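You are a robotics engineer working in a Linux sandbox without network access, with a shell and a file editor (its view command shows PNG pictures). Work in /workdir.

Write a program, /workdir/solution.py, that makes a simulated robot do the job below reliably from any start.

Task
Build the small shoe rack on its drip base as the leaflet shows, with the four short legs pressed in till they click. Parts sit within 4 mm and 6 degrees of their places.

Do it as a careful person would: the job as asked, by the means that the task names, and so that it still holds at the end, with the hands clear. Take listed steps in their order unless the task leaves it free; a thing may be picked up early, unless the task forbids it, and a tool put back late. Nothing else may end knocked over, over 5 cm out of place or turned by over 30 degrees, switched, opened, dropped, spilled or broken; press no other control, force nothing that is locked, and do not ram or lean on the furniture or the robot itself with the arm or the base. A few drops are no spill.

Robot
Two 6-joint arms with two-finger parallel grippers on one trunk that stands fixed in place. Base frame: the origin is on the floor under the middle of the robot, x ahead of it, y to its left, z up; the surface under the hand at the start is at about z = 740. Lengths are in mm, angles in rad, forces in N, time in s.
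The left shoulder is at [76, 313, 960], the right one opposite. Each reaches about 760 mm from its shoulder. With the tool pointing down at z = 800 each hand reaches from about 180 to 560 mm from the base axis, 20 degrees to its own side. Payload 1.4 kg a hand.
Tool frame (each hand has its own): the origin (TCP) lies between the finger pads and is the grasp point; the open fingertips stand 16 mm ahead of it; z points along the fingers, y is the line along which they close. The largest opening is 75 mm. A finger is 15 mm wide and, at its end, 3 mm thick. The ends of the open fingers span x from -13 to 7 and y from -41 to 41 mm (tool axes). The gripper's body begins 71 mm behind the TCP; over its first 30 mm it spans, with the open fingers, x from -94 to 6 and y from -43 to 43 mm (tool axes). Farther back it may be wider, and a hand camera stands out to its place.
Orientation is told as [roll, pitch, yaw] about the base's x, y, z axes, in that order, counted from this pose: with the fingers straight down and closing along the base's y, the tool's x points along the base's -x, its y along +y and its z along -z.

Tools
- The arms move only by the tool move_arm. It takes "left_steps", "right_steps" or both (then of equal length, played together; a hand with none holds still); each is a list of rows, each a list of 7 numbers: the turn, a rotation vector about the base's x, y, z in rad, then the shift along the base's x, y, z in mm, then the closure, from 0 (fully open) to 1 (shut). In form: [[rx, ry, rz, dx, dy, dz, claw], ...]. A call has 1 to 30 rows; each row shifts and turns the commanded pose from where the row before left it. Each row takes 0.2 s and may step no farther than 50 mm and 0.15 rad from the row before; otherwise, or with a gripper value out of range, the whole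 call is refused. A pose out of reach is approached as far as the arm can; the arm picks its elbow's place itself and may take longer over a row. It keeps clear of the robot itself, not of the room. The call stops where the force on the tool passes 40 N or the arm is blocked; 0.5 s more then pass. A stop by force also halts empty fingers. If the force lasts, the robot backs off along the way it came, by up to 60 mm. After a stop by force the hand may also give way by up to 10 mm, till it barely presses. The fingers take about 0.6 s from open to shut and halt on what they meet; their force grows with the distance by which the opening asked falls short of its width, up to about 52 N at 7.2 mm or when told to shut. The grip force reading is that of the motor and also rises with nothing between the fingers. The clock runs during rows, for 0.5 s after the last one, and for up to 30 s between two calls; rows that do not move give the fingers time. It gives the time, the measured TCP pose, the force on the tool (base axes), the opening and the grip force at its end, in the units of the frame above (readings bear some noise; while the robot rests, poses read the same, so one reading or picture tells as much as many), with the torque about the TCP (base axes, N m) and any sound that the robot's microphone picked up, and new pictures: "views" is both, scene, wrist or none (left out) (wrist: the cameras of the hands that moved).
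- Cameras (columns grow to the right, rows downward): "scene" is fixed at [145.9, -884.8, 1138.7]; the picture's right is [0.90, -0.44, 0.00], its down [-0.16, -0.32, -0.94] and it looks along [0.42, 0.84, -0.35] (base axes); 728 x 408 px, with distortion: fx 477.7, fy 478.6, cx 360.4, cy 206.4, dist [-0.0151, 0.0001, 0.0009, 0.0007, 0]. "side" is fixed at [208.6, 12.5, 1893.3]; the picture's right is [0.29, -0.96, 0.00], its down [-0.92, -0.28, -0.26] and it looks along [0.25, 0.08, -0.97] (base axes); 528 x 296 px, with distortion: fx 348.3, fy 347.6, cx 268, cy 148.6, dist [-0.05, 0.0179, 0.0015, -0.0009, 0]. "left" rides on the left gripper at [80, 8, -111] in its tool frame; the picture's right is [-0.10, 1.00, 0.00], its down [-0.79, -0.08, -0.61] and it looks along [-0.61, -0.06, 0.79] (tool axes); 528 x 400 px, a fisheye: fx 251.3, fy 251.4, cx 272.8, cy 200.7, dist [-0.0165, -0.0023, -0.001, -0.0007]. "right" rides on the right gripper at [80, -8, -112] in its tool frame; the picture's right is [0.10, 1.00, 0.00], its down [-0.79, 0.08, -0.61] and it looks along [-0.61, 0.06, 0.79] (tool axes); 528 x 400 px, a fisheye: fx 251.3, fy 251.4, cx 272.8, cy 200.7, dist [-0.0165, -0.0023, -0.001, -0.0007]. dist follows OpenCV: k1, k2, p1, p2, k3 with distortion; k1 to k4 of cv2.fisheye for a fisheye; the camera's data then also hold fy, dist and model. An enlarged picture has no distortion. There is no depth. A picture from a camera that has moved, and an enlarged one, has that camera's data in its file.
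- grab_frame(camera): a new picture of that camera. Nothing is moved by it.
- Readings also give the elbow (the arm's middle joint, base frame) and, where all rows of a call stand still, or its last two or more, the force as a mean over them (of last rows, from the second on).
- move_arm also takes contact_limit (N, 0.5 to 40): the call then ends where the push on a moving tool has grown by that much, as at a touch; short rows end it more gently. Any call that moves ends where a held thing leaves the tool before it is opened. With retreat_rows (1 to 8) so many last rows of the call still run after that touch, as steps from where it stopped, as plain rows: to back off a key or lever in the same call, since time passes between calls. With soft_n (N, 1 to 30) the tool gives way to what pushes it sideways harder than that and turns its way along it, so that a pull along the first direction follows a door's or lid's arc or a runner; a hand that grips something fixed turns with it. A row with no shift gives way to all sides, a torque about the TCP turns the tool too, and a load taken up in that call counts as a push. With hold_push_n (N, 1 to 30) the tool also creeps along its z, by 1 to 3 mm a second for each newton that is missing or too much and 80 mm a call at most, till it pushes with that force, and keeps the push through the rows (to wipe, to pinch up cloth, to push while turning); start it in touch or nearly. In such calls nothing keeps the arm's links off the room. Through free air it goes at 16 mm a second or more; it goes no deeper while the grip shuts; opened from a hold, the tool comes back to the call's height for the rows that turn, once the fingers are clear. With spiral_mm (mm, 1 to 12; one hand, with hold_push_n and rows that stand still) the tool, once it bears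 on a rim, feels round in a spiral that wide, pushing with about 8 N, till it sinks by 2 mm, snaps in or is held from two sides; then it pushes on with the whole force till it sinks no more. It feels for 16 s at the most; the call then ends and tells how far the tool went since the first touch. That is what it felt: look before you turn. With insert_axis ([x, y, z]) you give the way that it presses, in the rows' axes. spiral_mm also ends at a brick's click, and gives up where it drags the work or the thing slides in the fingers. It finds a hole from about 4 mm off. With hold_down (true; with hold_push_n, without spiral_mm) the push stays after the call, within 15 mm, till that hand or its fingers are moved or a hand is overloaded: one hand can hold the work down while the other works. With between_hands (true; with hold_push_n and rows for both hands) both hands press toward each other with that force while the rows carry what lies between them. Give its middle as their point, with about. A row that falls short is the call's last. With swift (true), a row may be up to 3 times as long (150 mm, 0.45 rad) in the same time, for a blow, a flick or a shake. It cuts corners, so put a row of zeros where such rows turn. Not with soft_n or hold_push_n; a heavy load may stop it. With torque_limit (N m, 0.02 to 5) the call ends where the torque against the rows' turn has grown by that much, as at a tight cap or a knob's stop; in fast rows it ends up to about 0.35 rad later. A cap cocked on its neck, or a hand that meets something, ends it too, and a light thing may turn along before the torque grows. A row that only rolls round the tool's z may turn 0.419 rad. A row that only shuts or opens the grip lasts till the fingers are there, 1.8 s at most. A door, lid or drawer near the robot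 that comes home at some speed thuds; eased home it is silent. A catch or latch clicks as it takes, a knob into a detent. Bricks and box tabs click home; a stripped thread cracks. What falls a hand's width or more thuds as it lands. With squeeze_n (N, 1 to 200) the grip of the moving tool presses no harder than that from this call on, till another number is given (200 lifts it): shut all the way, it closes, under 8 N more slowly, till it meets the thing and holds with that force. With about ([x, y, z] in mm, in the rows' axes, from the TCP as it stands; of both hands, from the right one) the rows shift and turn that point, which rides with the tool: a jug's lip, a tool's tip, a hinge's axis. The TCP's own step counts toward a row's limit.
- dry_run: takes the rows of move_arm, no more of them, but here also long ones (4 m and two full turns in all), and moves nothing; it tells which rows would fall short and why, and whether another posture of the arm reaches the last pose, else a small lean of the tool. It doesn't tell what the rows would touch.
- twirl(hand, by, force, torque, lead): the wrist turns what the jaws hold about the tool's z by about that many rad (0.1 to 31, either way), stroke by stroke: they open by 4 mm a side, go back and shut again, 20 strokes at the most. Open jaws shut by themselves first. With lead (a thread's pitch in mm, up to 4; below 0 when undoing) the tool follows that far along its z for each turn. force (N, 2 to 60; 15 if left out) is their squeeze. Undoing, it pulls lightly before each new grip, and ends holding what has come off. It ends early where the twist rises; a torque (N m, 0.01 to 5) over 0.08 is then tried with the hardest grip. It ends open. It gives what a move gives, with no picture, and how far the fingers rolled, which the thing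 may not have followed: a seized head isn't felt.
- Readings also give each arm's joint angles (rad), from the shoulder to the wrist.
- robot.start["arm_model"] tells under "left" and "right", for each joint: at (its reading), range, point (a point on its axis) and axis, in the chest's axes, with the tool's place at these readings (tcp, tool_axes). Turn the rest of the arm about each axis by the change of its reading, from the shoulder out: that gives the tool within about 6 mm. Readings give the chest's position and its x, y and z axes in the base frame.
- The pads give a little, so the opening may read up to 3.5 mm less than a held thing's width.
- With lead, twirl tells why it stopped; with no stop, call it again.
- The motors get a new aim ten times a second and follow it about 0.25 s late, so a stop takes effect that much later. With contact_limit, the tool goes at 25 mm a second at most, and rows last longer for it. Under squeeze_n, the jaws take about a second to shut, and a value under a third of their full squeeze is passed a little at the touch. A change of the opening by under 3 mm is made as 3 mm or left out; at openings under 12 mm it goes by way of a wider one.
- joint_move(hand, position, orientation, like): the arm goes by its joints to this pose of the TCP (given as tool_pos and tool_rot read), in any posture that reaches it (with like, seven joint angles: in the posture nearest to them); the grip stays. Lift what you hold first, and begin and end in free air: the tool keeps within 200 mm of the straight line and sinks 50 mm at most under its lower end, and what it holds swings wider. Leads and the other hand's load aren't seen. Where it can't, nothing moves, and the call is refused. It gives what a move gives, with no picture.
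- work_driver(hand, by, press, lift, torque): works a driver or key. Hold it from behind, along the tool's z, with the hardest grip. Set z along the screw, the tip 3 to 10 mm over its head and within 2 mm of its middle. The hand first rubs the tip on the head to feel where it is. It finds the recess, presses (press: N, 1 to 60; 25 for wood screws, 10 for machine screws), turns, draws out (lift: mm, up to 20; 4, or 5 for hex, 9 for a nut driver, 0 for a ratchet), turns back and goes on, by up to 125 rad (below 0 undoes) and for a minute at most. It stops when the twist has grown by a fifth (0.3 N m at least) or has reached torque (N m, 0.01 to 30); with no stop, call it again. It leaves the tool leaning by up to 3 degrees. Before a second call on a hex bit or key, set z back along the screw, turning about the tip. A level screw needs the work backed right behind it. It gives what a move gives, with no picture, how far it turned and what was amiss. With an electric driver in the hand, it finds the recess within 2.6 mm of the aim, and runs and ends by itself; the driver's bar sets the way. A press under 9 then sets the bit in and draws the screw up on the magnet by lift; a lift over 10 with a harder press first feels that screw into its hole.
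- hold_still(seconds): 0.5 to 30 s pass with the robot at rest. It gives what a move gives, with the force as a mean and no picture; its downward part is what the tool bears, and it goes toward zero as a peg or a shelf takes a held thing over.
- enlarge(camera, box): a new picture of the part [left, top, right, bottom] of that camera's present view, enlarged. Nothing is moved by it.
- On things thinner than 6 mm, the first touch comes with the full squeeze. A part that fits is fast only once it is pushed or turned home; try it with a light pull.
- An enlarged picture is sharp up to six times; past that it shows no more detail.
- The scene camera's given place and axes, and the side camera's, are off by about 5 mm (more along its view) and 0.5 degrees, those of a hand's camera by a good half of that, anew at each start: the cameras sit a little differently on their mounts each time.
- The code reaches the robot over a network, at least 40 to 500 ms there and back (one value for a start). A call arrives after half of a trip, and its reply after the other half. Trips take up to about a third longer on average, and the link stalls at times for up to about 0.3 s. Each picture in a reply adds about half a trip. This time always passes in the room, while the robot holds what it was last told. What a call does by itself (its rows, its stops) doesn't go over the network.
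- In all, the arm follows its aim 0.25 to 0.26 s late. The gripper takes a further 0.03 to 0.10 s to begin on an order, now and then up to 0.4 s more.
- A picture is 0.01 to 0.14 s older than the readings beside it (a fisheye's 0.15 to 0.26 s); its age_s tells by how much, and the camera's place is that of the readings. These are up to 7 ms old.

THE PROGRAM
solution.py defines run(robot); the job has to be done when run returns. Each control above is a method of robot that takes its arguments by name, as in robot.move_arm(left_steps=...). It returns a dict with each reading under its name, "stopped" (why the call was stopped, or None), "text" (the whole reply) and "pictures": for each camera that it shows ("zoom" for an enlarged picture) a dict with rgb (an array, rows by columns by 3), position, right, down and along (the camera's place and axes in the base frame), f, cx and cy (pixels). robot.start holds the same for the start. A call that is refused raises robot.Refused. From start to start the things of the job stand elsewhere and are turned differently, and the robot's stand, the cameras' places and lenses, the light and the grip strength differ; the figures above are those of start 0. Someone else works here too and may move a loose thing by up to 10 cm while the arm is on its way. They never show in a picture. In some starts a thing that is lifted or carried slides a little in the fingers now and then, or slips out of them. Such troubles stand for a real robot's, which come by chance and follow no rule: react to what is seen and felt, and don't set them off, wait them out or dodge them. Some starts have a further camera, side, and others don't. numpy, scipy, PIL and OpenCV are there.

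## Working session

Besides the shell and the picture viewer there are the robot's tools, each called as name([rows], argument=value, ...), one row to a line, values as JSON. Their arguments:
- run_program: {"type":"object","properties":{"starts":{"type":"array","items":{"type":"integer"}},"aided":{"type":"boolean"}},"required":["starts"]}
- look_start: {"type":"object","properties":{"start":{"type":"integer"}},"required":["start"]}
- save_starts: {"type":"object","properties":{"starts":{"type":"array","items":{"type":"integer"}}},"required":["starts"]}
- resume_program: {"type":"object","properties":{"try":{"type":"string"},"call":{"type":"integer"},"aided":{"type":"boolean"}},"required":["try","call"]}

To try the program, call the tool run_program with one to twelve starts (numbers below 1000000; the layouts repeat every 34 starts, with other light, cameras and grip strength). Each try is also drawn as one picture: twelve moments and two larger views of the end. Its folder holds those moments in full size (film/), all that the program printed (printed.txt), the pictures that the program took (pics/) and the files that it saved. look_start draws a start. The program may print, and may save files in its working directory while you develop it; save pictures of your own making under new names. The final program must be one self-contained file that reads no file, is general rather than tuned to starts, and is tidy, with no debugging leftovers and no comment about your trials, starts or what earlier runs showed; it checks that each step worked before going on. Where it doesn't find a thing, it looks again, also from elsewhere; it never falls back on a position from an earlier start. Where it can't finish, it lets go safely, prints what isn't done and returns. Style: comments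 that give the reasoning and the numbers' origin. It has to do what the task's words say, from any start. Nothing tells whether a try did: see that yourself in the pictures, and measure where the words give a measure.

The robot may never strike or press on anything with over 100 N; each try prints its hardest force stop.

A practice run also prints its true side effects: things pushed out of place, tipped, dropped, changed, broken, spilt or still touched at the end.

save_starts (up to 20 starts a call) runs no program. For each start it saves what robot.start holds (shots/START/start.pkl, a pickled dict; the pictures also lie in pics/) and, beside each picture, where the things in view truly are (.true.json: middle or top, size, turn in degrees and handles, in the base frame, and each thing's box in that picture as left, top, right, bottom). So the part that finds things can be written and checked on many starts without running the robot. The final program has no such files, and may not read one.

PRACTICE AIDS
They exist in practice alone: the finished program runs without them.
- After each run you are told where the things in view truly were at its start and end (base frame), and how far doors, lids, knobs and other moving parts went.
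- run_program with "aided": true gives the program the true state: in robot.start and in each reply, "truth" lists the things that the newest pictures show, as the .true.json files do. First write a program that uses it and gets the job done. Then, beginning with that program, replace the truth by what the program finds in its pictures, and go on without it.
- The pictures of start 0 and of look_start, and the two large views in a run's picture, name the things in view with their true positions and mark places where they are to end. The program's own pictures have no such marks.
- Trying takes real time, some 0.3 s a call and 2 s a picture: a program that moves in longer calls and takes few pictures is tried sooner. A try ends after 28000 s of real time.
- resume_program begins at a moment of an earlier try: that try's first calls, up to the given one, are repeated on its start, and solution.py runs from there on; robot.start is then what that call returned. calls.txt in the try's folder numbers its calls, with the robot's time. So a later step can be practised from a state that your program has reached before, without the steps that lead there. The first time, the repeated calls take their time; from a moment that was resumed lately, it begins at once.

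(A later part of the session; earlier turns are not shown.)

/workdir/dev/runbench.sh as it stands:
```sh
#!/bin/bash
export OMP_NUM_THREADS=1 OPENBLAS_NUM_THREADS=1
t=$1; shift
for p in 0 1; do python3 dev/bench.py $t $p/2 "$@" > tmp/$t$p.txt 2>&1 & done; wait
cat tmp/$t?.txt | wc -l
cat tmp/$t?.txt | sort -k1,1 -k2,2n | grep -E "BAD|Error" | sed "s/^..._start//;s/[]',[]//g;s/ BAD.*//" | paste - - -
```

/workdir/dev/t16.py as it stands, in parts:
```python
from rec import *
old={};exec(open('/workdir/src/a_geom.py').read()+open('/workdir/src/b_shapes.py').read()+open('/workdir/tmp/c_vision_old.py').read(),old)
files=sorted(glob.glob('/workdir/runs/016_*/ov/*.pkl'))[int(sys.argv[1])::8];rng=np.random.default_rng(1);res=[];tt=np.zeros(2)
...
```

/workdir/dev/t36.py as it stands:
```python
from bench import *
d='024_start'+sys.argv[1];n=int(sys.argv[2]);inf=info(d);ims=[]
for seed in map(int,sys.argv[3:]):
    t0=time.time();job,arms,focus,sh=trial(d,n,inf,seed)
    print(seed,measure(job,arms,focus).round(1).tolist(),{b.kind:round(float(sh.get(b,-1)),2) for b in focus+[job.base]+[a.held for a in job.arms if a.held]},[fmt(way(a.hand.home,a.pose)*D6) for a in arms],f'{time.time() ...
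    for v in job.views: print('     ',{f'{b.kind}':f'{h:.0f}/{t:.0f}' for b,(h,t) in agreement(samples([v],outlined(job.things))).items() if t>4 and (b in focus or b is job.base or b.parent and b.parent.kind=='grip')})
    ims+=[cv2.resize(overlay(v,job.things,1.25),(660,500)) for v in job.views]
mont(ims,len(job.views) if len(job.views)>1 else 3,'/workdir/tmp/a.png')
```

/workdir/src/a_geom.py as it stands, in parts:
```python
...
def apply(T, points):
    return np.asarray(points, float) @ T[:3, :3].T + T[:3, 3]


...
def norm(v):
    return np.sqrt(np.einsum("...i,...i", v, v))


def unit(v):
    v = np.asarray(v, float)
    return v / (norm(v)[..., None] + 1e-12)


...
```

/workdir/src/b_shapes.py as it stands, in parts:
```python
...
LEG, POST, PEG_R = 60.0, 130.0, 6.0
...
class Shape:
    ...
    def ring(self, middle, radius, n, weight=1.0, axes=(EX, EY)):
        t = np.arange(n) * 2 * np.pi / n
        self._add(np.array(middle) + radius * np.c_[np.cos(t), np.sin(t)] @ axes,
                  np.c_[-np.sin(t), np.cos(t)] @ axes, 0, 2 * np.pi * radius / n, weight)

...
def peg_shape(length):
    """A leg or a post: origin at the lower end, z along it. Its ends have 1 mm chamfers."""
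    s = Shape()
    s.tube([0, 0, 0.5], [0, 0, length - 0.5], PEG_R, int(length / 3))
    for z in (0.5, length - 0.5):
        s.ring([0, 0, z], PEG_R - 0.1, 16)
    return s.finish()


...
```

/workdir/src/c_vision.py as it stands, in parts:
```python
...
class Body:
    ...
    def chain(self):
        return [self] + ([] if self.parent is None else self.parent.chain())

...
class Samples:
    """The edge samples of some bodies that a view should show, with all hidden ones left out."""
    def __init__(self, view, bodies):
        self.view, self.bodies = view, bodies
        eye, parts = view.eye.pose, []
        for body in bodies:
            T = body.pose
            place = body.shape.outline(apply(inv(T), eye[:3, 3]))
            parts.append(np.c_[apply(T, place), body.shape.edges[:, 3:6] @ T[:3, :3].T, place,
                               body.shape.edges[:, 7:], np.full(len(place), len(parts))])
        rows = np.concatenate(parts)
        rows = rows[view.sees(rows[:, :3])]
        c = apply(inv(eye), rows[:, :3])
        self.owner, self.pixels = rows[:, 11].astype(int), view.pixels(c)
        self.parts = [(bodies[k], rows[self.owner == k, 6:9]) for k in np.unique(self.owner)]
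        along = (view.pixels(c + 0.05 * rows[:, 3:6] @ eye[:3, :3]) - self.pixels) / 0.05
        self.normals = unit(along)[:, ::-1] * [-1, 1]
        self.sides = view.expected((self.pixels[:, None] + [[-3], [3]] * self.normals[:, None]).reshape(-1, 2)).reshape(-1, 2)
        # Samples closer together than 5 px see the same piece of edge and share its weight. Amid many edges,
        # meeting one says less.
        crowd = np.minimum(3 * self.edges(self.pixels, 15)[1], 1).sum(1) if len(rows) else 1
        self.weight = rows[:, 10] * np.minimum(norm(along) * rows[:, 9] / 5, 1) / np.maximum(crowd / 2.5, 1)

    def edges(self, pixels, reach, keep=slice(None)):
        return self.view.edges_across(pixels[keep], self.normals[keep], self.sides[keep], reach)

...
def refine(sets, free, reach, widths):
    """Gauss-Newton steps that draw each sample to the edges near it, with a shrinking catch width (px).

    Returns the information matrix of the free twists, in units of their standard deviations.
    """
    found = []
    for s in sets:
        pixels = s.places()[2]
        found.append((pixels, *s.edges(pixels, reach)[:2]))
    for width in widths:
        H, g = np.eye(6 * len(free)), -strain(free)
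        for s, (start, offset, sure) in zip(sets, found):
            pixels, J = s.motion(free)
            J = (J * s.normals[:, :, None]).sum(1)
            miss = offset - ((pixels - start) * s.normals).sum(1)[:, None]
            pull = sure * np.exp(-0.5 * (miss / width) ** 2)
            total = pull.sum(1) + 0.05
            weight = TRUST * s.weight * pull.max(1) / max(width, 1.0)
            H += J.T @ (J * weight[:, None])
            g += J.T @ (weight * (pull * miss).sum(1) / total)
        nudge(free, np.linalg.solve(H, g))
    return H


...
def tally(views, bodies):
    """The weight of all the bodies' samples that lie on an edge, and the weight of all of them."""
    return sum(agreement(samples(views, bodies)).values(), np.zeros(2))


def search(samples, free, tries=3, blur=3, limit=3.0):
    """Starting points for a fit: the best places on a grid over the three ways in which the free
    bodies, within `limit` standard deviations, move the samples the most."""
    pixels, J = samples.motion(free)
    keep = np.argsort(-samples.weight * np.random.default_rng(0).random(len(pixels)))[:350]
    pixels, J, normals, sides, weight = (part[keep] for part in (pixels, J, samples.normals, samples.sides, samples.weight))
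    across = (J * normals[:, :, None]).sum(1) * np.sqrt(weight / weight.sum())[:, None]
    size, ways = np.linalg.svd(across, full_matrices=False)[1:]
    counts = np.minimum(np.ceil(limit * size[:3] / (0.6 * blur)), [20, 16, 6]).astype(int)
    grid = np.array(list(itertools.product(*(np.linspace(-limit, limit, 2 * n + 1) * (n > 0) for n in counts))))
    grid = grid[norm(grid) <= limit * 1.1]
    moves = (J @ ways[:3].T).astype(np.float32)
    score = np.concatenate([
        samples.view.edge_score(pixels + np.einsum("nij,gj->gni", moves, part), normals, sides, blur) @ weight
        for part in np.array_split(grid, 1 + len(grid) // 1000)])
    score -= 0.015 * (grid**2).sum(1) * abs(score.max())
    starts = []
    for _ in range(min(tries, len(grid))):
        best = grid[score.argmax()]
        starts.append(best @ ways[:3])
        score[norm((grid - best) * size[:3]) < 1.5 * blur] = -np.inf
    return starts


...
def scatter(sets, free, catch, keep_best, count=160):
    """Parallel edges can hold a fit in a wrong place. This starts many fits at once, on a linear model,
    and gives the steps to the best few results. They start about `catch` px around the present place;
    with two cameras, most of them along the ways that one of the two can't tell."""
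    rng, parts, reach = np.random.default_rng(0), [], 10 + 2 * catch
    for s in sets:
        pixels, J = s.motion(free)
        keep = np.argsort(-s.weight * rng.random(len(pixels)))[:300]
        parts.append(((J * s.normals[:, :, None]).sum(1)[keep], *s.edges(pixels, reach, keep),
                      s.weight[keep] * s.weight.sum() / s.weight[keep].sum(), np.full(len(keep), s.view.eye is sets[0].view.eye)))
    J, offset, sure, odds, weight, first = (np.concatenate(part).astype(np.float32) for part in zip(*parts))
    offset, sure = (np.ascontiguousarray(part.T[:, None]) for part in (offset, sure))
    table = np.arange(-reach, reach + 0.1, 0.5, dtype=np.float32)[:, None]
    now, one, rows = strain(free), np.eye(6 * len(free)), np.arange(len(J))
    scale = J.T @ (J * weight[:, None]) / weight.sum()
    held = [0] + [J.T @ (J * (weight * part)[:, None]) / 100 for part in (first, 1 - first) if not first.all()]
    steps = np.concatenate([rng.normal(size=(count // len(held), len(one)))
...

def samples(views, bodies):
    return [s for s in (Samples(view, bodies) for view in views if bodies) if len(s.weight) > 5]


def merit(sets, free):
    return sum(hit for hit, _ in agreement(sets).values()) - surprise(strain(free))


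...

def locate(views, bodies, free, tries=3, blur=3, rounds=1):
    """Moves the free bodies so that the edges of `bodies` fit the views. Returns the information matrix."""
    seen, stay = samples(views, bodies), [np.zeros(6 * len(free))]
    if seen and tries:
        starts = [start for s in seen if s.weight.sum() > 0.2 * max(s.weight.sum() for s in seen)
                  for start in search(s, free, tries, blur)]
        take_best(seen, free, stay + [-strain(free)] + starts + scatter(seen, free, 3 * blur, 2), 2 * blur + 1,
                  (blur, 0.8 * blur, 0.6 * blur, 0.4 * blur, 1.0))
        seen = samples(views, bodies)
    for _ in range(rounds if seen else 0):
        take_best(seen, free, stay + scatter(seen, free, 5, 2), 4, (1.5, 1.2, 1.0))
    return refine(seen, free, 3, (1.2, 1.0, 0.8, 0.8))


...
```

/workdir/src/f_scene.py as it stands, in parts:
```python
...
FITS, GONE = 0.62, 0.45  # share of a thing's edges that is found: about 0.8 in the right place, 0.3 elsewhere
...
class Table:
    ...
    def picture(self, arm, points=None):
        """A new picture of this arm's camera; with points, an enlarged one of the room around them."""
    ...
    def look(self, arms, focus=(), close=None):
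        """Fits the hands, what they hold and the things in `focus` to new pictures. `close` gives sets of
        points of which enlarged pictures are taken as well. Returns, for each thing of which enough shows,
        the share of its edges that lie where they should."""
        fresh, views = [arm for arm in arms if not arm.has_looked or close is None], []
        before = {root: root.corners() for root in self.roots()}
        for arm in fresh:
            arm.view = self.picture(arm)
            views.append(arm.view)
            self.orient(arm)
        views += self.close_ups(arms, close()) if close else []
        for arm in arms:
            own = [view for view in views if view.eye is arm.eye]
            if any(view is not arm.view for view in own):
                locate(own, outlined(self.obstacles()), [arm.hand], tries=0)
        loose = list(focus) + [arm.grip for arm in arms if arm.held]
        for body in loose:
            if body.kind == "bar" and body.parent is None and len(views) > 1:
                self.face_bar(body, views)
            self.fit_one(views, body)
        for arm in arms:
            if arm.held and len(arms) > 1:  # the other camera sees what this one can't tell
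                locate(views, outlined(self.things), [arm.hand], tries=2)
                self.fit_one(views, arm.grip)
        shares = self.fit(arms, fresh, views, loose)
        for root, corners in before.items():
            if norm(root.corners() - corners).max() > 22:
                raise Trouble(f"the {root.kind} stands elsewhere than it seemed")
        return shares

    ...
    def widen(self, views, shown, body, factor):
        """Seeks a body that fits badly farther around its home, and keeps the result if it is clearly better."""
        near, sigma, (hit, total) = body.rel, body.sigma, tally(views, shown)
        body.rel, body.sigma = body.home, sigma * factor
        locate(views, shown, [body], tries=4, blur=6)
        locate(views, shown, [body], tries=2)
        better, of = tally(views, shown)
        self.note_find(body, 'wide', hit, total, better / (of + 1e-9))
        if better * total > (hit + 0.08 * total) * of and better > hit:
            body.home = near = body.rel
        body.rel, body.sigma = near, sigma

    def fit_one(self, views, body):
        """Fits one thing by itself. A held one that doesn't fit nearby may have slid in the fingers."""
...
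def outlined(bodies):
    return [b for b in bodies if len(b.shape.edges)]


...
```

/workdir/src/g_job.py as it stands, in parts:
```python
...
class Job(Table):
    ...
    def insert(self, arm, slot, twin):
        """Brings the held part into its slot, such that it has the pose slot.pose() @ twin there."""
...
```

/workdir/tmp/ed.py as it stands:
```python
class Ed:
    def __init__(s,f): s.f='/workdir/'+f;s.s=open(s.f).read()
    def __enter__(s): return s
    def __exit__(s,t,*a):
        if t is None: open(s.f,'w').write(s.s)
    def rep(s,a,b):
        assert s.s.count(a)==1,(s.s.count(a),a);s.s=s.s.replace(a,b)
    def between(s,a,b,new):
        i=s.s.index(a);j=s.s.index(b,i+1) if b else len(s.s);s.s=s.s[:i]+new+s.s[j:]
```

View /workdir/tmp/a.png

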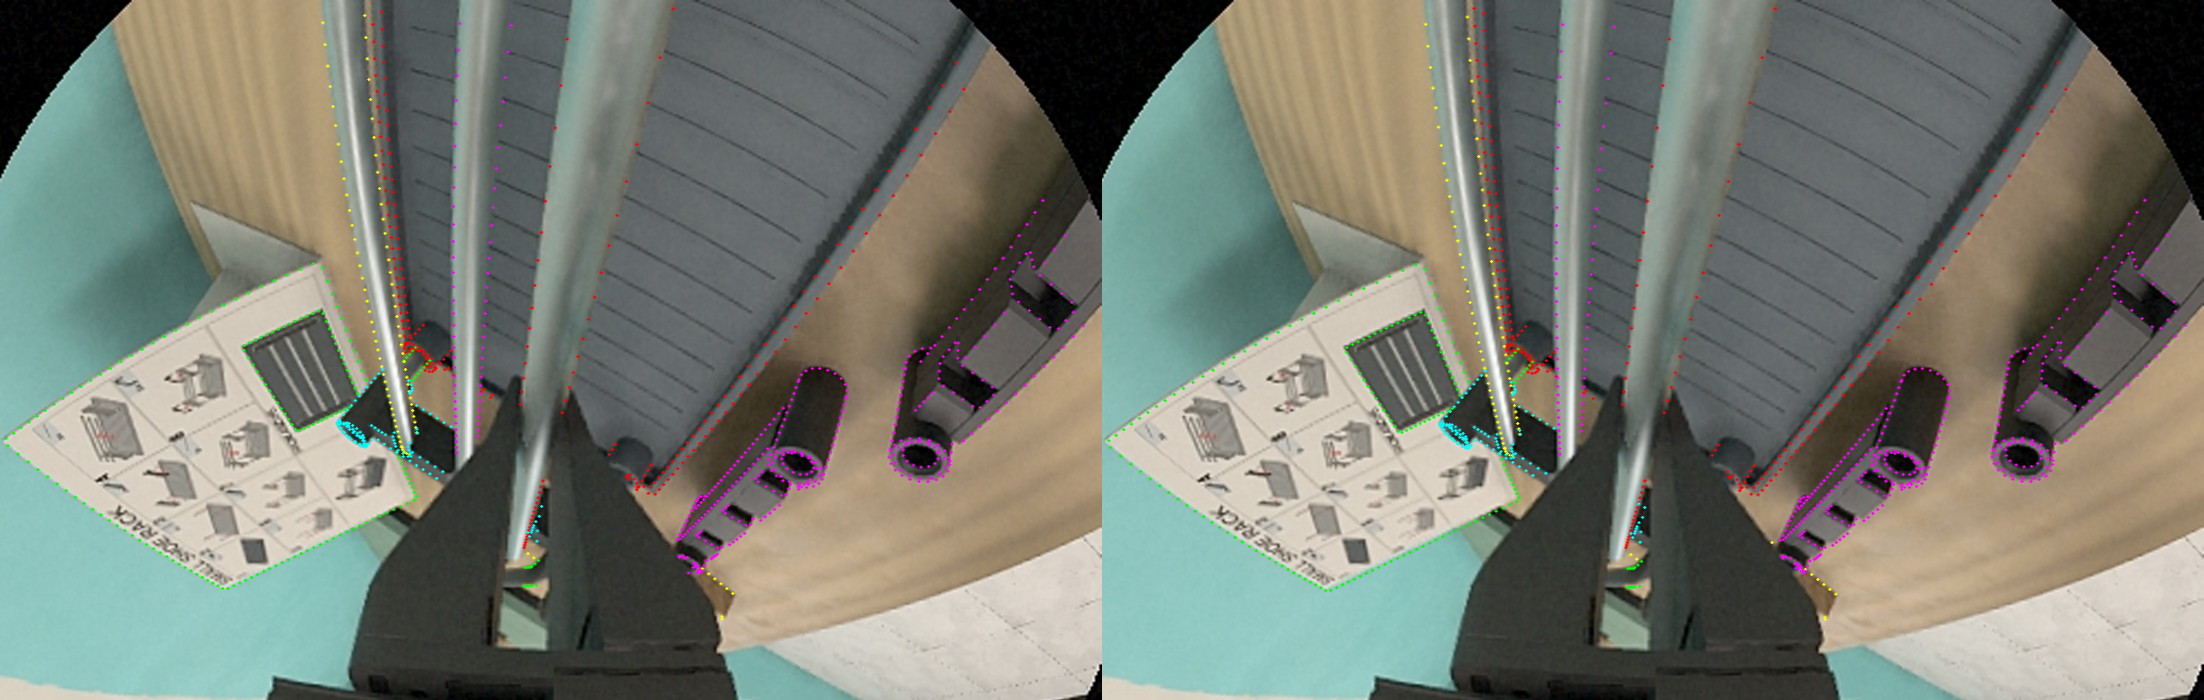

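```bash
cd /workdir && python3 - <<'E'
import sys;sys.path.insert(0,'/workdir/tmp')
from ed import Ed
with Ed('src/c_vision.py') as e:
    e.rep('''        self.normals = unit(along)[:, ::-1] * [-1, 1]
''','''        # Offsets are counted in steps across the edge: a pixel, or half a millimetre, to which the shapes hold.
        step = np.clip(0.5 * view.focal[0] / norm(c), 1, 2.5)[:, None]
        self.normals = unit(along)[:, ::-1] * [-1, 1] * step
        self.across = self.normals / step**2
''')
    e.rep('''            J = (J * s.normals[:, :, None]).sum(1)
            miss = offset - ((pixels - start) * s.normals).sum(1)[:, None]''','''            J = (J * s.across[:, :, None]).sum(1)
            miss = offset - ((pixels - start) * s.across).sum(1)[:, None]''')
    e.rep("parts.append(((J * s.normals[:, :, None]).sum(1)[keep]","parts.append(((J * s.across[:, :, None]).sum(1)[keep]")
    e.rep("    across = (J * normals[:, :, None]).sum(1)","    across = (J * unit(normals)[:, :, None]).sum(1)")
with Ed('src/b_shapes.py') as e:
    e.rep("s.ring([0, 0, z], PEG_R - 0.1, 16)","s.ring([0, 0, z], PEG_R - 0.1, 16, 2)")
E
export OMP_NUM_THREADS=1 OPENBLAS_NUM_THREADS=1; (for a in "1 32" "1 33" "25 54" "7 64" ; do echo $a; python3 dev/t36.py $a 0 1 2 | grep -v '^  '; done > tmp/o1 &  for a in "1 54" "25 12" "25 21" "25 22" "1 79" "1 80"; do echo $a; python3 dev/t36.py $a 0 1 2 | grep -v '^  '; done > tmp/o2; wait); cat tmp/o1 tmp/o2 | cut -c1-150; grep -E "look(7[6-9]|8.) |PLACED handle|TROUBLE" runs/024_start1/printed.txt | cut -c1-200
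```

```text
1 32
0 [[-3.3, 39.4, 61.8], [3.1, -43.7, 49.5]] {'bar': 0.63, 'base': 0.59, 'rod': 0.61} ['[-0.8 1.0 -0.2 0.1 -0.0 0.2]', '[-0.1 -0.5 -0.1 0.0 0.3 -0.1]'] 
1 [[-3.5, 43.7, 70.2], [3.9, -42.2, 45.8]] {'bar': 0.64, 'base': 0.57, 'rod': 0.49} ['[5.0 3.6 -1.7 0.4 -0.1 1.0]', '[3.8 -5.5 -3.7 -1.4 0.8 0.1]'] 5.
2 [[-2.9, 41.1, 68.3], [2.7, -46.9, 51.3]] {'bar': 0.64, 'base': 0.58, 'rod': 0.72} ['[-5.9 0.1 -1.3 0.2 1.6 -0.4]', '[-3.3 0.6 3.2 -0.6 0.0 1.2]'] 5.
1 33
0 [[-3.6, 38.0, 57.7], [3.9, -42.3, 53.2]] {'bar': 0.65, 'base': 0.57, 'rod': 0.76} ['[-0.1 0.6 0.1 0.0 0.0 0.1]', '[-0.3 -0.4 -1.2 0.0 0.2 -0.1]'] 3.
1 [[-3.7, 39.3, 61.3], [4.1, -41.7, 52.6]] {'bar': 0.64, 'base': 0.58, 'rod': 0.82} ['[-7.9 2.3 0.3 -0.3 0.2 -0.1]', '[-0.1 -0.4 -1.3 0.0 0.2 -0.1]'] 
2 [[-3.4, 38.5, 60.9], [3.7, -44.2, 53.7]] {'bar': 0.64, 'base': 0.57, 'rod': 0.8} ['[2.9 -2.2 -0.5 -0.4 0.6 0.9]', '[-0.4 -0.3 -1.3 0.0 0.2 -0.2]'] 3
25 54
0 [[-8.0, 2.0, 69.8], [8.2, -1.6, 49.8]] {'bar': 0.73, 'base': 0.67, 'rod': 0.44} ['[-0.9 0.4 -1.5 -0.1 -0.2 0.0]', '[-0.8 0.2 -0.1 0.0 -0.0 -0.0]'] 5
1 [[-5.7, 0.3, 67.8], [5.8, -1.2, 49.1]] {'bar': 0.73, 'base': 0.67, 'rod': 0.6} ['[-4.7 -0.0 4.6 0.2 -1.3 0.3]', '[-0.3 1.8 5.3 0.7 0.4 -0.3]'] 5.1s
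2 [[-5.7, 1.9, 69.6], [5.9, -1.1, 49.1]] {'bar': 0.73, 'base': 0.65, 'rod': 0.59} ['[-6.1 0.1 -0.6 -0.1 -0.4 -1.2]', '[-0.9 0.4 -0.7 -0.2 -0.8 -0.5]']
7 64
0 [[9.3, -0.4, 55.1], [-9.8, 0.9, 71.5]] {'bar': -1.0, 'base': 0.73, 'rod': 0.72} ['[-0.5 -0.2 0.9 0.1 0.0 -0.0]', '[-1.4 -0.2 1.6 0.1 -0.1 -0.2]'] 2.
1 [[8.2, -2.2, 53.0], [-10.0, -0.5, 72.2]] {'bar': -1.0, 'base': 0.75, 'rod': 0.7} ['[2.7 -1.5 1.9 -0.4 0.1 -0.9]', '[-1.5 4.7 -1.4 0.0 0.1 0.9]'] 2.6
2 [[10.9, -0.2, 56.3], [-10.2, 0.1, 72.4]] {'bar': -1.0, 'base': 0.68, 'rod': 0.72} ['[-0.9 0.6 1.9 1.3 -0.2 -0.4]', '[0.6 -3.0 -5.5 0.6 0.6 -0.1]'] 2
1 54
0 [[-3.0, -0.6, 129.5], [-0.9, -0.9, 123.5]] {'post': 0.8, 'base': 0.71, 'bar': 0.71} ['[-0.4 0.6 0.6 0.1 -0.6 0.2]', '[-0.8 1.2 -0.4 0.1 -0.3 0.1]'] 
1 [[2.4, -3.2, 129.8], [-2.0, -6.2, 123.7]] {'post': 0.47, 'base': 0.66, 'bar': 0.56} ['[-0.9 -2.9 0.2 0.4 -0.0 0.2]', '[-0.7 1.7 0.1 0.0 -0.2 0.1]'] 
2 [[2.3, -3.2, 129.8], [-0.8, -0.9, 123.9]] {'post': 0.81, 'base': 0.71, 'bar': 0.7} ['[-2.2 -1.6 -2.9 0.2 -0.7 -0.0]', '[-0.5 1.3 -0.0 0.0 -0.3 0.2]'
25 12
0 [[-22.8, 28.9, 50.1]] {'holder': 0.58, 'leg': 0.61, 'base': 0.58} ['[-5.5 16.0 -2.9 -0.1 0.8 3.0]'] 1.1s
1 [[-22.9, 28.8, 37.8]] {'holder': 0.37, 'leg': 0.82, 'base': 0.58} ['[-0.1 -0.2 0.1 -0.1 0.1 0.0]'] 1.9s
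2 [[-22.9, 28.9, 50.1]] {'holder': 0.59, 'leg': 0.61, 'base': 0.61} ['[-0.1 0.4 -0.1 -0.1 0.0 -0.0]'] 3.1s
25 21
0 [[-145.4, -62.0, 40.9]] {'base': 0.76, 'leg': 0.82} ['[0.1 0.2 0.1 0.0 -0.0 0.0]', '[-0.4 -2.0 2.0 0.0 0.0 -0.3]'] 2.9s
1 [[-145.4, -61.9, 41.0]] {'base': 0.75, 'leg': 0.82} ['[0.0 -0.0 -0.1 -0.0 -0.0 0.0]', '[-0.7 -0.0 -9.0 -0.9 0.2 -1.3]'] 2.7s
2 [[-145.4, -62.0, 40.9]] {'base': 0.75, 'leg': 0.82} ['[0.1 0.2 0.2 0.0 -0.0 0.1]', '[-7.7 10.9 -3.4 -0.8 -1.8 -2.0]'] 2.7s
25 22
0 [[-144.6, -69.1, 37.9]] {'base': 0.72, 'leg': 0.78} ['[-0.3 0.6 0.5 0.1 0.0 0.1]', '[0.4 -0.5 0.1 0.0 -0.0 -0.1]'] 2.0s
1 [[-147.5, -71.8, 36.2]] {'base': 0.71, 'leg': 0.61} ['[0.2 -0.1 -0.1 -0.0 0.0 -0.0]', '[0.3 -0.4 0.3 -0.0 -0.0 -0.1]'] 2.2s
2 [[-144.6, -69.2, 38.1]] {'base': 0.71, 'leg': 0.81} ['[-0.9 1.3 1.0 0.2 0.0 0.1]', '[0.4 -0.5 0.2 0.0 -0.0 -0.1]'] 1.9s
1 79
0 [[0.6, 70.3, 51.6], [-0.7, -69.6, 49.0]] {'bar': 0.79, 'base': 0.67, 'handle': 0.76} ['[0.5 0.3 -0.7 0.1 -0.2 0.0]', '[1.6 1.6 -1.8 0.0 -0.4 0.1]'] 
1 [[0.7, 70.3, 51.8], [-0.6, -69.7, 48.8]] {'bar': 0.79, 'base': 0.63, 'handle': 0.74} ['[6.1 0.4 0.9 -0.3 -0.7 -0.0]', '[3.2 0.9 2.4 1.6 -0.2 -1.0]']
2 [[0.3, 70.0, 52.0], [-0.8, -69.9, 48.8]] {'bar': 0.8, 'base': 0.62, 'handle': 0.77} ['[3.0 2.0 -2.4 -0.7 -0.5 -0.1]', '[-4.7 1.9 -9.2 -0.8 -0.4 1.5]
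1 80
0 [[-154.8, -69.4, 209.3], [-156.7, 70.6, 207.2]] {'handle': 0.78, 'base': 0.59} ['[0.4 -0.9 -0.9 0.1 -0.4 0.1]', '[0.0 -0.0 0.0 0.0 -0.0 -0.0]'] 1.6s
1 [[-155.4, -69.2, 210.3], [-156.7, 70.7, 207.9]] {'handle': 0.77, 'base': 0.4} ['[-0.2 2.2 -1.9 1.3 -1.8 -0.4]', '[0.0 -0.0 0.0 0.0 -0.0 -0.0]'] 1.4s
2 [[-154.6, -69.4, 209.2], [-156.7, 70.5, 207.3]] {'handle': 0.78, 'base': 0.61} ['[-1.2 -0.3 -4.4 0.7 -0.6 -0.8]', '[0.0 -0.0 0.0 0.0 -0.0 -0.0]'] 1.
    * PLACED handle 0.84 [ 0.6  0.2 -0.8] [-0.2  0.2 -0.7]
  [642] look76 x3 l[-0.4 0.4 -1.4 -0.1 0.0 -0.1] r[1.1 0.9 0.4 0.1 -0.2 0.3] bar:0.78[0.2 -0.4 -0.1 0.0 0.0 0.1] base:0.70[0.1 -0.2 0.0 0.0 0.0 0.0] held 0.84[3.1 -0.5 0.6 0.2 0.1 0.9] 1.3s
  [652] look77 x2 l[-1.0 1.5 3.8 0.2 -0.5 -0.3] r[-1.6 -0.3 -2.4 -0.0 0.2 -0.2] handle:0.72[-0.2 -0.5 5.4 -0.1 0.1 0.2] base:0.26[-0.3 -0.2 0.0 0.0 0.0 -0.0] 0.9s
    * PLACED handle 0.72 [ 0.4 -0.4  5.5] [-0.1 -0.4  5.3]
TROUBLE the handle doesn't sit in its place
  [658] look78 x1 r[0.9 3.2 3.2 -0.3 0.6 -0.1] base:0.70[0.1 -0.2 0.0 0.0 0.0 0.1] handle:0.86[0.6 0.7 -0.8 -0.2 -0.4 -0.1] 0.6s
  [668] look79 x3 r[0.9 -0.9 -0.8 0.2 -0.1 0.2] l[0.7 1.4 -1.2 -0.1 -0.5 -0.1] bar:0.77[-1.7 -0.3 0.8 -0.6 -0.3 0.5] base:0.61[0.2 0.2 0.0 0.0 0.0 -0.1] held 0.75[1.1 -0.3 2.2 1.0 0.2 -0.7] 2.1s
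  [677] look80 x2 r[0.1 0.5 5.2 -0.8 0.1 -0.1] l[-0.7 -1.4 1.2 0.1 0.5 0.1] handle:0.75[1.0 0.4 5.3 -0.4 0.1 0.3] base:0.50[0.5 -0.0 0.0 0.0 0.0 0.1] 1.1s
    * PLACED handle 0.75 [0.8 0.7 5.8] [0.3 0.7 4.9]
TROUBLE the handle doesn't sit in its place
  [682] look81 x1 r[-0.4 -0.1 1.4 -0.0 0.3 -0.0] base:0.49[0.1 -0.5 0.0 0.0 0.0 -0.1] handle:0.86[0.4 0.9 -0.8 -0.2 -0.8 -0.1] 0.6s
  [691] look82 x3 r[0.6 -0.7 -0.3 -0.1 0.2 -0.0] l[0.7 1.3 0.0 -0.0 -0.2 -0.2] bar:0.77[0.3 0.5 0.2 -0.1 0.1 0.0] base:0.60[-0.3 -0.0 0.0 0.0 0.0 -0.1] held 0.77[1.4 -0.0 2.8 0.5 -0.9 -0.3] 2.0s
  [704] look83 x3 r[0.2 0.6 0.0 0.1 0.1 0.1] l[0.4 -2.0 1.3 0.0 0.1 0.0] handle:0.80[0.2 0.2 -0.8 -0.4 0.5 -0.2] base:0.60[0.2 0.4 0.0 0.0 0.0 0.0] 1.1s
    * PLACED handle 0.80 [-0.4 -0.2 -0.4] [ 0.3 -0.2 -1.3]
```

```bash
cd /workdir && python3 - <<'E'
import sys;sys.path.insert(0,'/workdir/tmp')
from ed import Ed
with Ed('src/c_vision.py') as e:
    e.between("def samples(","def merit",'''def samples(views, bodies, free=None):
    """With `free`, only the samples that those bodies move in the picture."""
    sets = []
    for view in views:
        shown = [b for b in bodies if not free or any((f in b.chain()) != (f in view.eye.chain()) for f in free)]
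        sets += [Samples(view, shown)] if shown else []
    return [s for s in sets if len(s.weight) > 5]


''')
    e.rep("seen, stay = samples(views, bodies), [np","seen, stay = samples(views, bodies, free), [np")
    e.rep("        seen = samples(views, bodies)\n","        seen = samples(views, bodies, free)\n")
    e.rep("def locate(views, bodies, free, tries=3, blur=3, rounds=1):","def locate(views, bodies, free, tries=3, blur=3, rounds=1, catch=5):")
    e.rep("stay + scatter(seen, free, 5, 2), 4, (1.5, 1.2, 1.0))","stay + scatter(seen, free, catch, 3), 4, (1.5, 1.2, 1.0))")
    e.rep("if s.weight.sum() > 0.2 * max(","if s.weight.sum() > 0.1 * max(")
with Ed('src/f_scene.py') as e:
    e.rep('''                self.fit_one(views, arm.grip)
''','''                self.fit_one(views, arm.grip)
                locate(views, outlined(self.things), [arm.hand, arm.grip], tries=0, catch=9)
''')
E
export OMP_NUM_THREADS=1 OPENBLAS_NUM_THREADS=1; (for a in "1 32" "1 33" "25 54" "7 64" ; do echo $a; python3 dev/t36.py $a 0 1 2 | grep -v '^  '; done > tmp/o1 &  for a in "1 54" "25 12" "25 21" "25 22" ; do echo $a; python3 dev/t36.py $a 0 1 2 | grep -v '^  '; done > tmp/o2; wait); cat tmp/o1 tmp/o2 | sed 's/\[.\[.*\]//'
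```

```text
1 32
0 [[-3.3, 40.9, 65.4], [3.1, -44.2, 49.9]] {'bar': 0.63, 'base': 0.59, 'rod': 0.67}  4.6s
1 [[-3.3, 40.0, 62.2], [3.2, -43.7, 49.2]] {'bar': 0.64, 'base': 0.57, 'rod': 0.58}  5.1s
2 [[-3.1, 41.4, 65.6], [3.0, -45.4, 50.4]] {'bar': 0.63, 'base': 0.58, 'rod': 0.65}  5.2s
1 33
0 [[-3.6, 38.0, 57.6], [3.9, -42.3, 53.0]] {'bar': 0.65, 'base': 0.58, 'rod': 0.76}  4.0s
1 [[-3.7, 37.3, 57.4], [4.1, -41.8, 52.8]] {'bar': 0.64, 'base': 0.58, 'rod': 0.77}  3.6s
2 [[-3.5, 37.4, 55.0], [3.9, -42.4, 53.2]] {'bar': 0.65, 'base': 0.56, 'rod': 0.73}  3.1s
25 54
0 [[-8.0, 1.8, 69.8], [8.2, -1.7, 49.9]] {'bar': 0.73, 'base': 0.67, 'rod': 0.44}  5.0s
1 [[-6.1, 1.4, 69.0], [6.3, -0.3, 48.2]] {'bar': 0.72, 'base': 0.67, 'rod': 0.58}  4.9s
2 [[-5.7, 1.9, 69.6], [5.9, -1.1, 49.0]] {'bar': 0.73, 'base': 0.65, 'rod': 0.58}  4.7s
7 64
0 [[9.3, -0.5, 55.0], [-9.9, 0.9, 71.4]] {'bar': -1.0, 'base': 0.73, 'rod': 0.72}  2.5s
1 [[8.2, -2.4, 52.8], [-10.0, -0.6, 72.2]] {'bar': -1.0, 'base': 0.75, 'rod': 0.7}  2.5s
2 [[10.9, -0.3, 56.0], [-10.2, 0.2, 72.4]] {'bar': -1.0, 'base': 0.68, 'rod': 0.72}  2.5s
1 54
0 [[-3.3, -0.4, 129.5], [-0.9, -1.0, 123.5]] {'post': 0.8, 'base': 0.71, 'bar': 0.71}  4.2s
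1 [[2.8, -3.5, 129.4], [-1.4, -1.2, 123.1]] {'post': 0.75, 'base': 0.68, 'bar': 0.56}  4.1s
2 [[2.2, -3.1, 129.8], [-0.8, -1.0, 123.9]] {'post': 0.81, 'base': 0.71, 'bar': 0.7}  4.2s
25 12
0 [[-22.8, 28.9, 50.1]] {'holder': 0.58, 'leg': 0.61, 'base': 0.58}  1.0s
1 [[-22.7, 28.9, 49.9]] {'holder': 0.62, 'leg': 0.6, 'base': 0.57}  1.7s
2 [[-22.9, 28.9, 50.1]] {'holder': 0.59, 'leg': 0.61, 'base': 0.61}  2.7s
25 21
0 [[-145.4, -62.0, 40.9]] {'base': 0.76, 'leg': 0.82}  2.7s
1 [[-145.4, -61.9, 41.0]] {'base': 0.75, 'leg': 0.82}  2.7s
2 [[-145.4, -62.0, 40.9]] {'base': 0.75, 'leg': 0.82}  2.7s
25 22
0 [[-144.9, -69.3, 38.1]] {'base': 0.72, 'leg': 0.73}  2.1s
1 [[-147.5, -71.7, 36.2]] {'base': 0.71, 'leg': 0.6}  2.2s
2 [[-144.6, -69.2, 38.0]] {'base': 0.71, 'leg': 0.81}  2.0s
```

```bash
cd /workdir && export OMP_NUM_THREADS=1 OPENBLAS_NUM_THREADS=1; python3 dev/t36.py 25 22 1 2
```

```text
1 [[-147.5, -71.7, 36.2]] {'base': 0.71, 'leg': 0.6} ['[0.2 -0.1 -0.1 0.0 0.0 -0.0]', '[0.3 -0.4 0.3 -0.0 -0.0 -0.1]'] 2.2s
      {'base': '41/68', 'leg': '25/35'}
      {'base': '69/87', 'leg': '7/18'}
2 [[-144.6, -69.2, 38.0]] {'base': 0.71, 'leg': 0.81} ['[-0.9 1.3 1.0 0.2 0.0 0.1]', '[0.4 -0.5 0.2 0.0 -0.0 -0.1]'] 2.0s
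      {'base': '42/68', 'leg': '28/35'}
      {'base': '69/88', 'leg': '15/17'}
```

View /workdir/tmp/a.png

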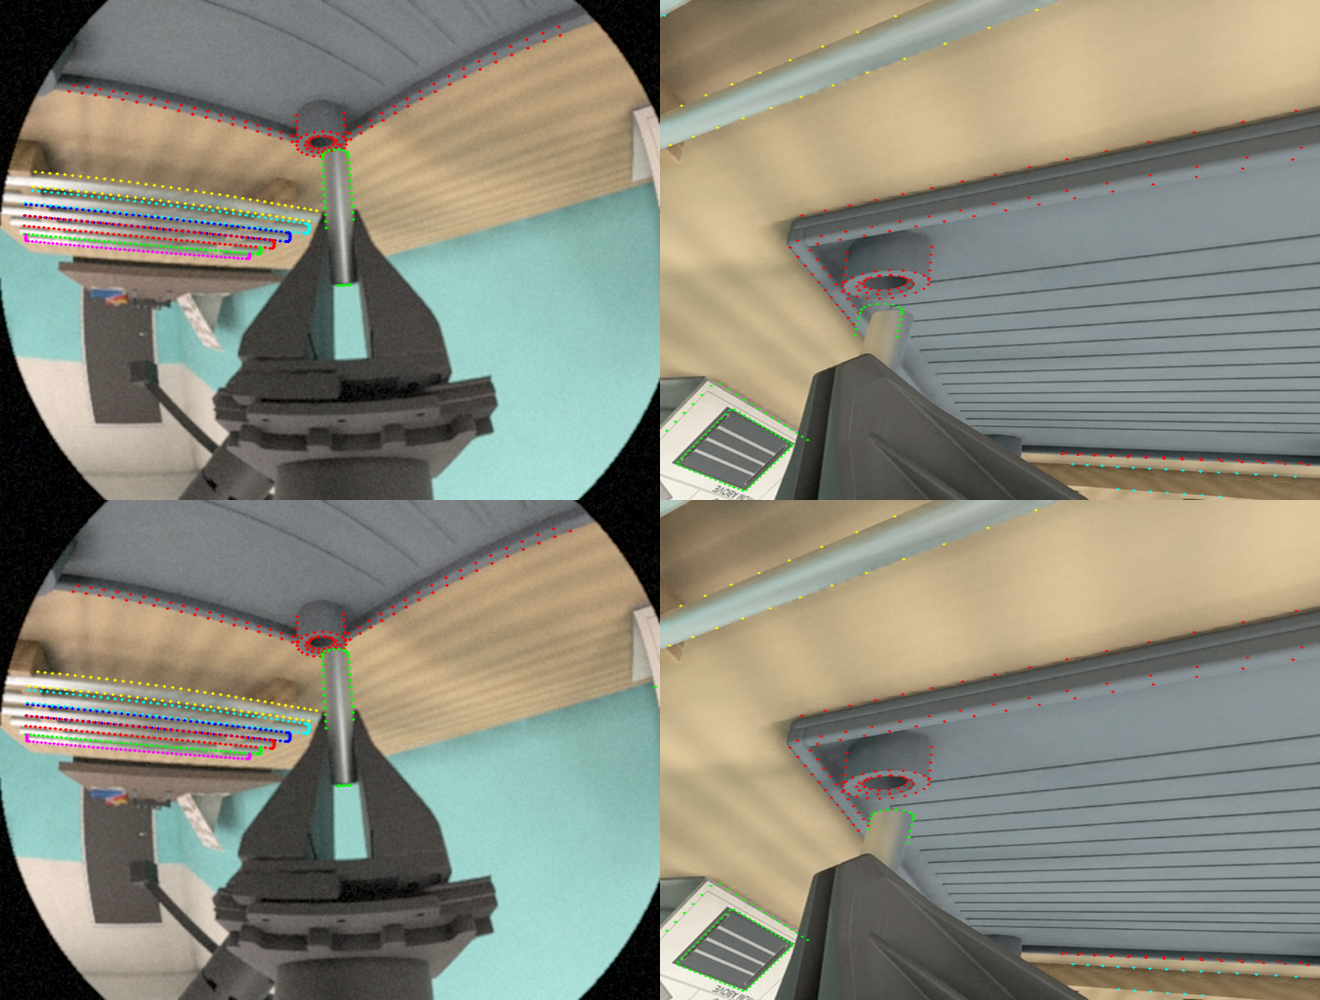

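```bash
cd /workdir && python3 - <<'E'
import sys;sys.path.insert(0,'/workdir/tmp')
from ed import Ed
with Ed('src/c_vision.py') as e:
    e.rep('''            parts.append(np.c_[apply(T, place), body.shape.edges[:, 3:6] @ T[:3, :3].T, place,
                               body.shape.edges[:, 7:], np.full(len(place), len(parts))])
''','''            # Little shows of a part in the other hand, but that little is what the look is for.
            stress = 2 if body.chain()[-1].kind == "hand" and body.chain()[-1] is not view.eye.parent else 1
            parts.append(np.c_[apply(T, place), body.shape.edges[:, 3:6] @ T[:3, :3].T, place,
                               body.shape.edges[:, 7:] * [1, stress], np.full(len(place), len(parts))])
''')
with Ed('src/f_scene.py') as e:
    e.rep('''                locate(views, outlined(self.things), [arm.hand, arm.grip], tries=0, catch=9)
''','''                hit, total = tally([view for view in views if view.eye is not arm.eye], [arm.held])
                if hit < (FITS + 0.05) * total:
                    self.widen(views, outlined(self.things), arm.hand, 2.5)
                locate(views, outlined(self.things), [arm.hand, arm.grip], tries=0, catch=9)
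''')
    e.rep("        if better * total > (hit + 0.08 * total) * of and better > hit:","        if better - GONE * of > hit - GONE * total + max(6, 0.03 * total):")
E
nohup dev/runbench.sh new 024_start1 024_start15 024_start25 024_start7 > tmp/bench.out 2>&1 &
grep -n -E "look7[0-9] |look80|TROUBLE|^==" runs/024_start25/printed.txt | tail -40 | cut -c1-220
```

```text
260:== leg cost 0.8 left [ 0.  0. 42.] z[ 0.64  0.   -0.77] 
298:== leg cost 1.0 left [ 0.  0. 42.] z[ 0.64  0.   -0.77] 
425:TROUBLE the leg doesn't go in
506:== leg cost 0.9 left [ 0.  0. 42.] z[ 0.5   0.   -0.87] 
546:== leg cost 0.9 left [ 0.  0. 42.] z[ 0.64  0.   -0.77] 
579:== bar cost 0.9 left [ 0.  0. 27.] z[ 0.    0.34 -0.94] 
588:TROUBLE the left arm was stopped: stopped in row 3 (left hand): the force on the tool passed its limit at 41 N (the readings are from after the stop); the commanded pose is now the measured one
591:== bar cost 0.9 left [ 0.  0. 27.] z[ 0.    0.34 -0.94] 
621:== bar cost 1.2 left [ 0.  0. 27.] z[ 0.   -0.77 -0.64] 
657:== rod cost 0.7 right [-0. -1.  3.] z[ 0.    0.5  -0.87] 
717:== rod cost 0.8 right [-0. -1.  3.] z[ 0.    0.34 -0.94] 
750:== rod cost 0.8 right [-0. -1.  3.] z[ 0.    0.34 -0.94] 
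798:== post cost 0.6 left [ 0.  0. 94.] z[ 0.64  0.   -0.77] 
830:== post cost 0.8 left [ 0.  0. 94.] z[ 0.77  0.   -0.64] 
864:== post cost 0.6 left [ 0.  0. 94.] z[ 0.5   0.   -0.87] 
895:== post cost 0.6 left [ 0.  0. 94.] z[ 0.64  0.   -0.77] 
899:  [542] look70 x1 l[0.0 0.4 0.4 0.0 0.1 -0.1] holder:0.73[-0.7 0.9 0.0 0.0 0.0 -0.0] post:0.77[-0.6 0.8 -0.0 -0.1 0.6 -0.0] base:0.65[-0.4 0.3 0.0 0.0 0.0 0.0] 0.5s
909:  [551] look71 x3 l[-0.6 -0.5 0.2 0.5 -0.4 -0.3] r[0.2 0.1 -0.9 0.1 -0.0 -0.1] bar:0.75[-0.3 -1.5 0.3 -0.2 -0.5 0.2] base:0.73[-0.6 -0.5 0.0 0.0 0.0 -0.0] held 0.87[2.6 0.0 -0.6 0.0 -0.9 -0.0] 2.2s
922:  [562] look72 x2 l[0.3 -0.3 -1.9 -0.0 0.4 -0.2] r[-0.2 -0.1 0.9 -0.1 0.0 0.1] post:0.81[-0.1 -0.1 0.9 0.4 -0.8 -0.0] base:0.66[-0.0 -0.1 0.0 0.0 0.0 -0.0] 1.1s
925:== turn bar cost 2.8 right [  0. -20.  27.] z[ 0.   -0.17 -0.98] -> [304. -50.] 180
929:  [566] look73 x1 r[2.2 -0.2 -1.9 0.1 -0.2 0.1] bar:0.75[-0.7 2.0 0.0 0.0 0.0 0.1] base:0.84[0.5 0.2 0.0 0.0 0.0 0.0] 0.6s
937:  [573] look74 x1 r[2.3 0.7 -4.4 0.7 -0.4 -0.0] base:0.82[-0.4 0.6 0.0 0.0 0.0 0.0] held 0.81[-2.0 0.1 0.1 -0.0 -0.4 0.7] 0.5s
944:  [580] look75 x1 r[-1.1 -0.1 0.5 -0.3 -0.2 -0.2] bar:0.62[-1.3 1.1 0.0 0.0 0.0 0.2] base:0.68[0.2 0.1 0.0 0.0 0.0 0.1] 0.6s
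945:== bar cost 0.8 left [ 0.  0. 27.] z[ 0.    0.5  -0.87] 
949:  [585] look76 x1 l[1.3 0.5 2.1 0.5 0.1 0.2] bar:0.79[-0.4 1.8 0.0 0.0 0.0 0.7] base:0.69[0.0 0.2 0.0 0.0 0.0 -0.1] 0.5s
963:  [599] look77 x4 l[-1.0 -0.7 0.6 -0.2 -0.4 0.2] r[-4.5 0.3 -0.9 0.1 0.2 -0.5] post:0.79[-0.5 -0.2 0.3 0.5 0.3 0.1] post:0.83[-1.1 -1.8 0.8 0.9 0.1 0.1] base:0.62[0.5 -0.0 0.0 0.0 0.0 0.1] held 0.64[4.7 0.0 -2.8 0.3 
977:  [612] look78 x3 l[-0.3 -0.1 -1.0 0.1 0.0 0.0] r[4.5 -0.3 0.9 -0.1 -0.2 0.5] bar:0.70[-0.8 3.8 -1.0 0.4 0.1 0.6] base:0.59[0.3 0.3 0.0 0.0 0.0 -0.1] 1.2s
980:== turn bar cost 8.1 right [ 0. 20. 27.] z[ 0.    0.17 -0.98] -> [ 255. -150.] -150
985:  [618] look79 x2 r[0.7 -0.5 -6.6 -0.9 -0.4 -0.2] bar:0.79[-4.1 2.2 0.0 0.0 0.0 -0.7] base:0.81[-0.7 -0.5 0.0 0.0 0.0 -0.1] 1.4s
992:  [625] look80 x1 r[0.2 2.1 -1.1 0.3 -1.7 -0.3] base:0.75[-0.1 -0.2 0.0 0.0 0.0 0.1] held 0.83[-0.7 0.1 -0.2 0.0 -0.3 0.6] 0.5s
995:TROUBLE the right arm fell short
999:TROUBLE the bar can't be brought to its place as it is held
1002:TROUBLE the bar can't be brought to its place as it is held
1004:TROUBLE the bar can't be brought to its place as it is held
1006:TROUBLE the bar can't be brought to its place as it is held
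1008:TROUBLE the bar can't be brought to its place as it is held
```

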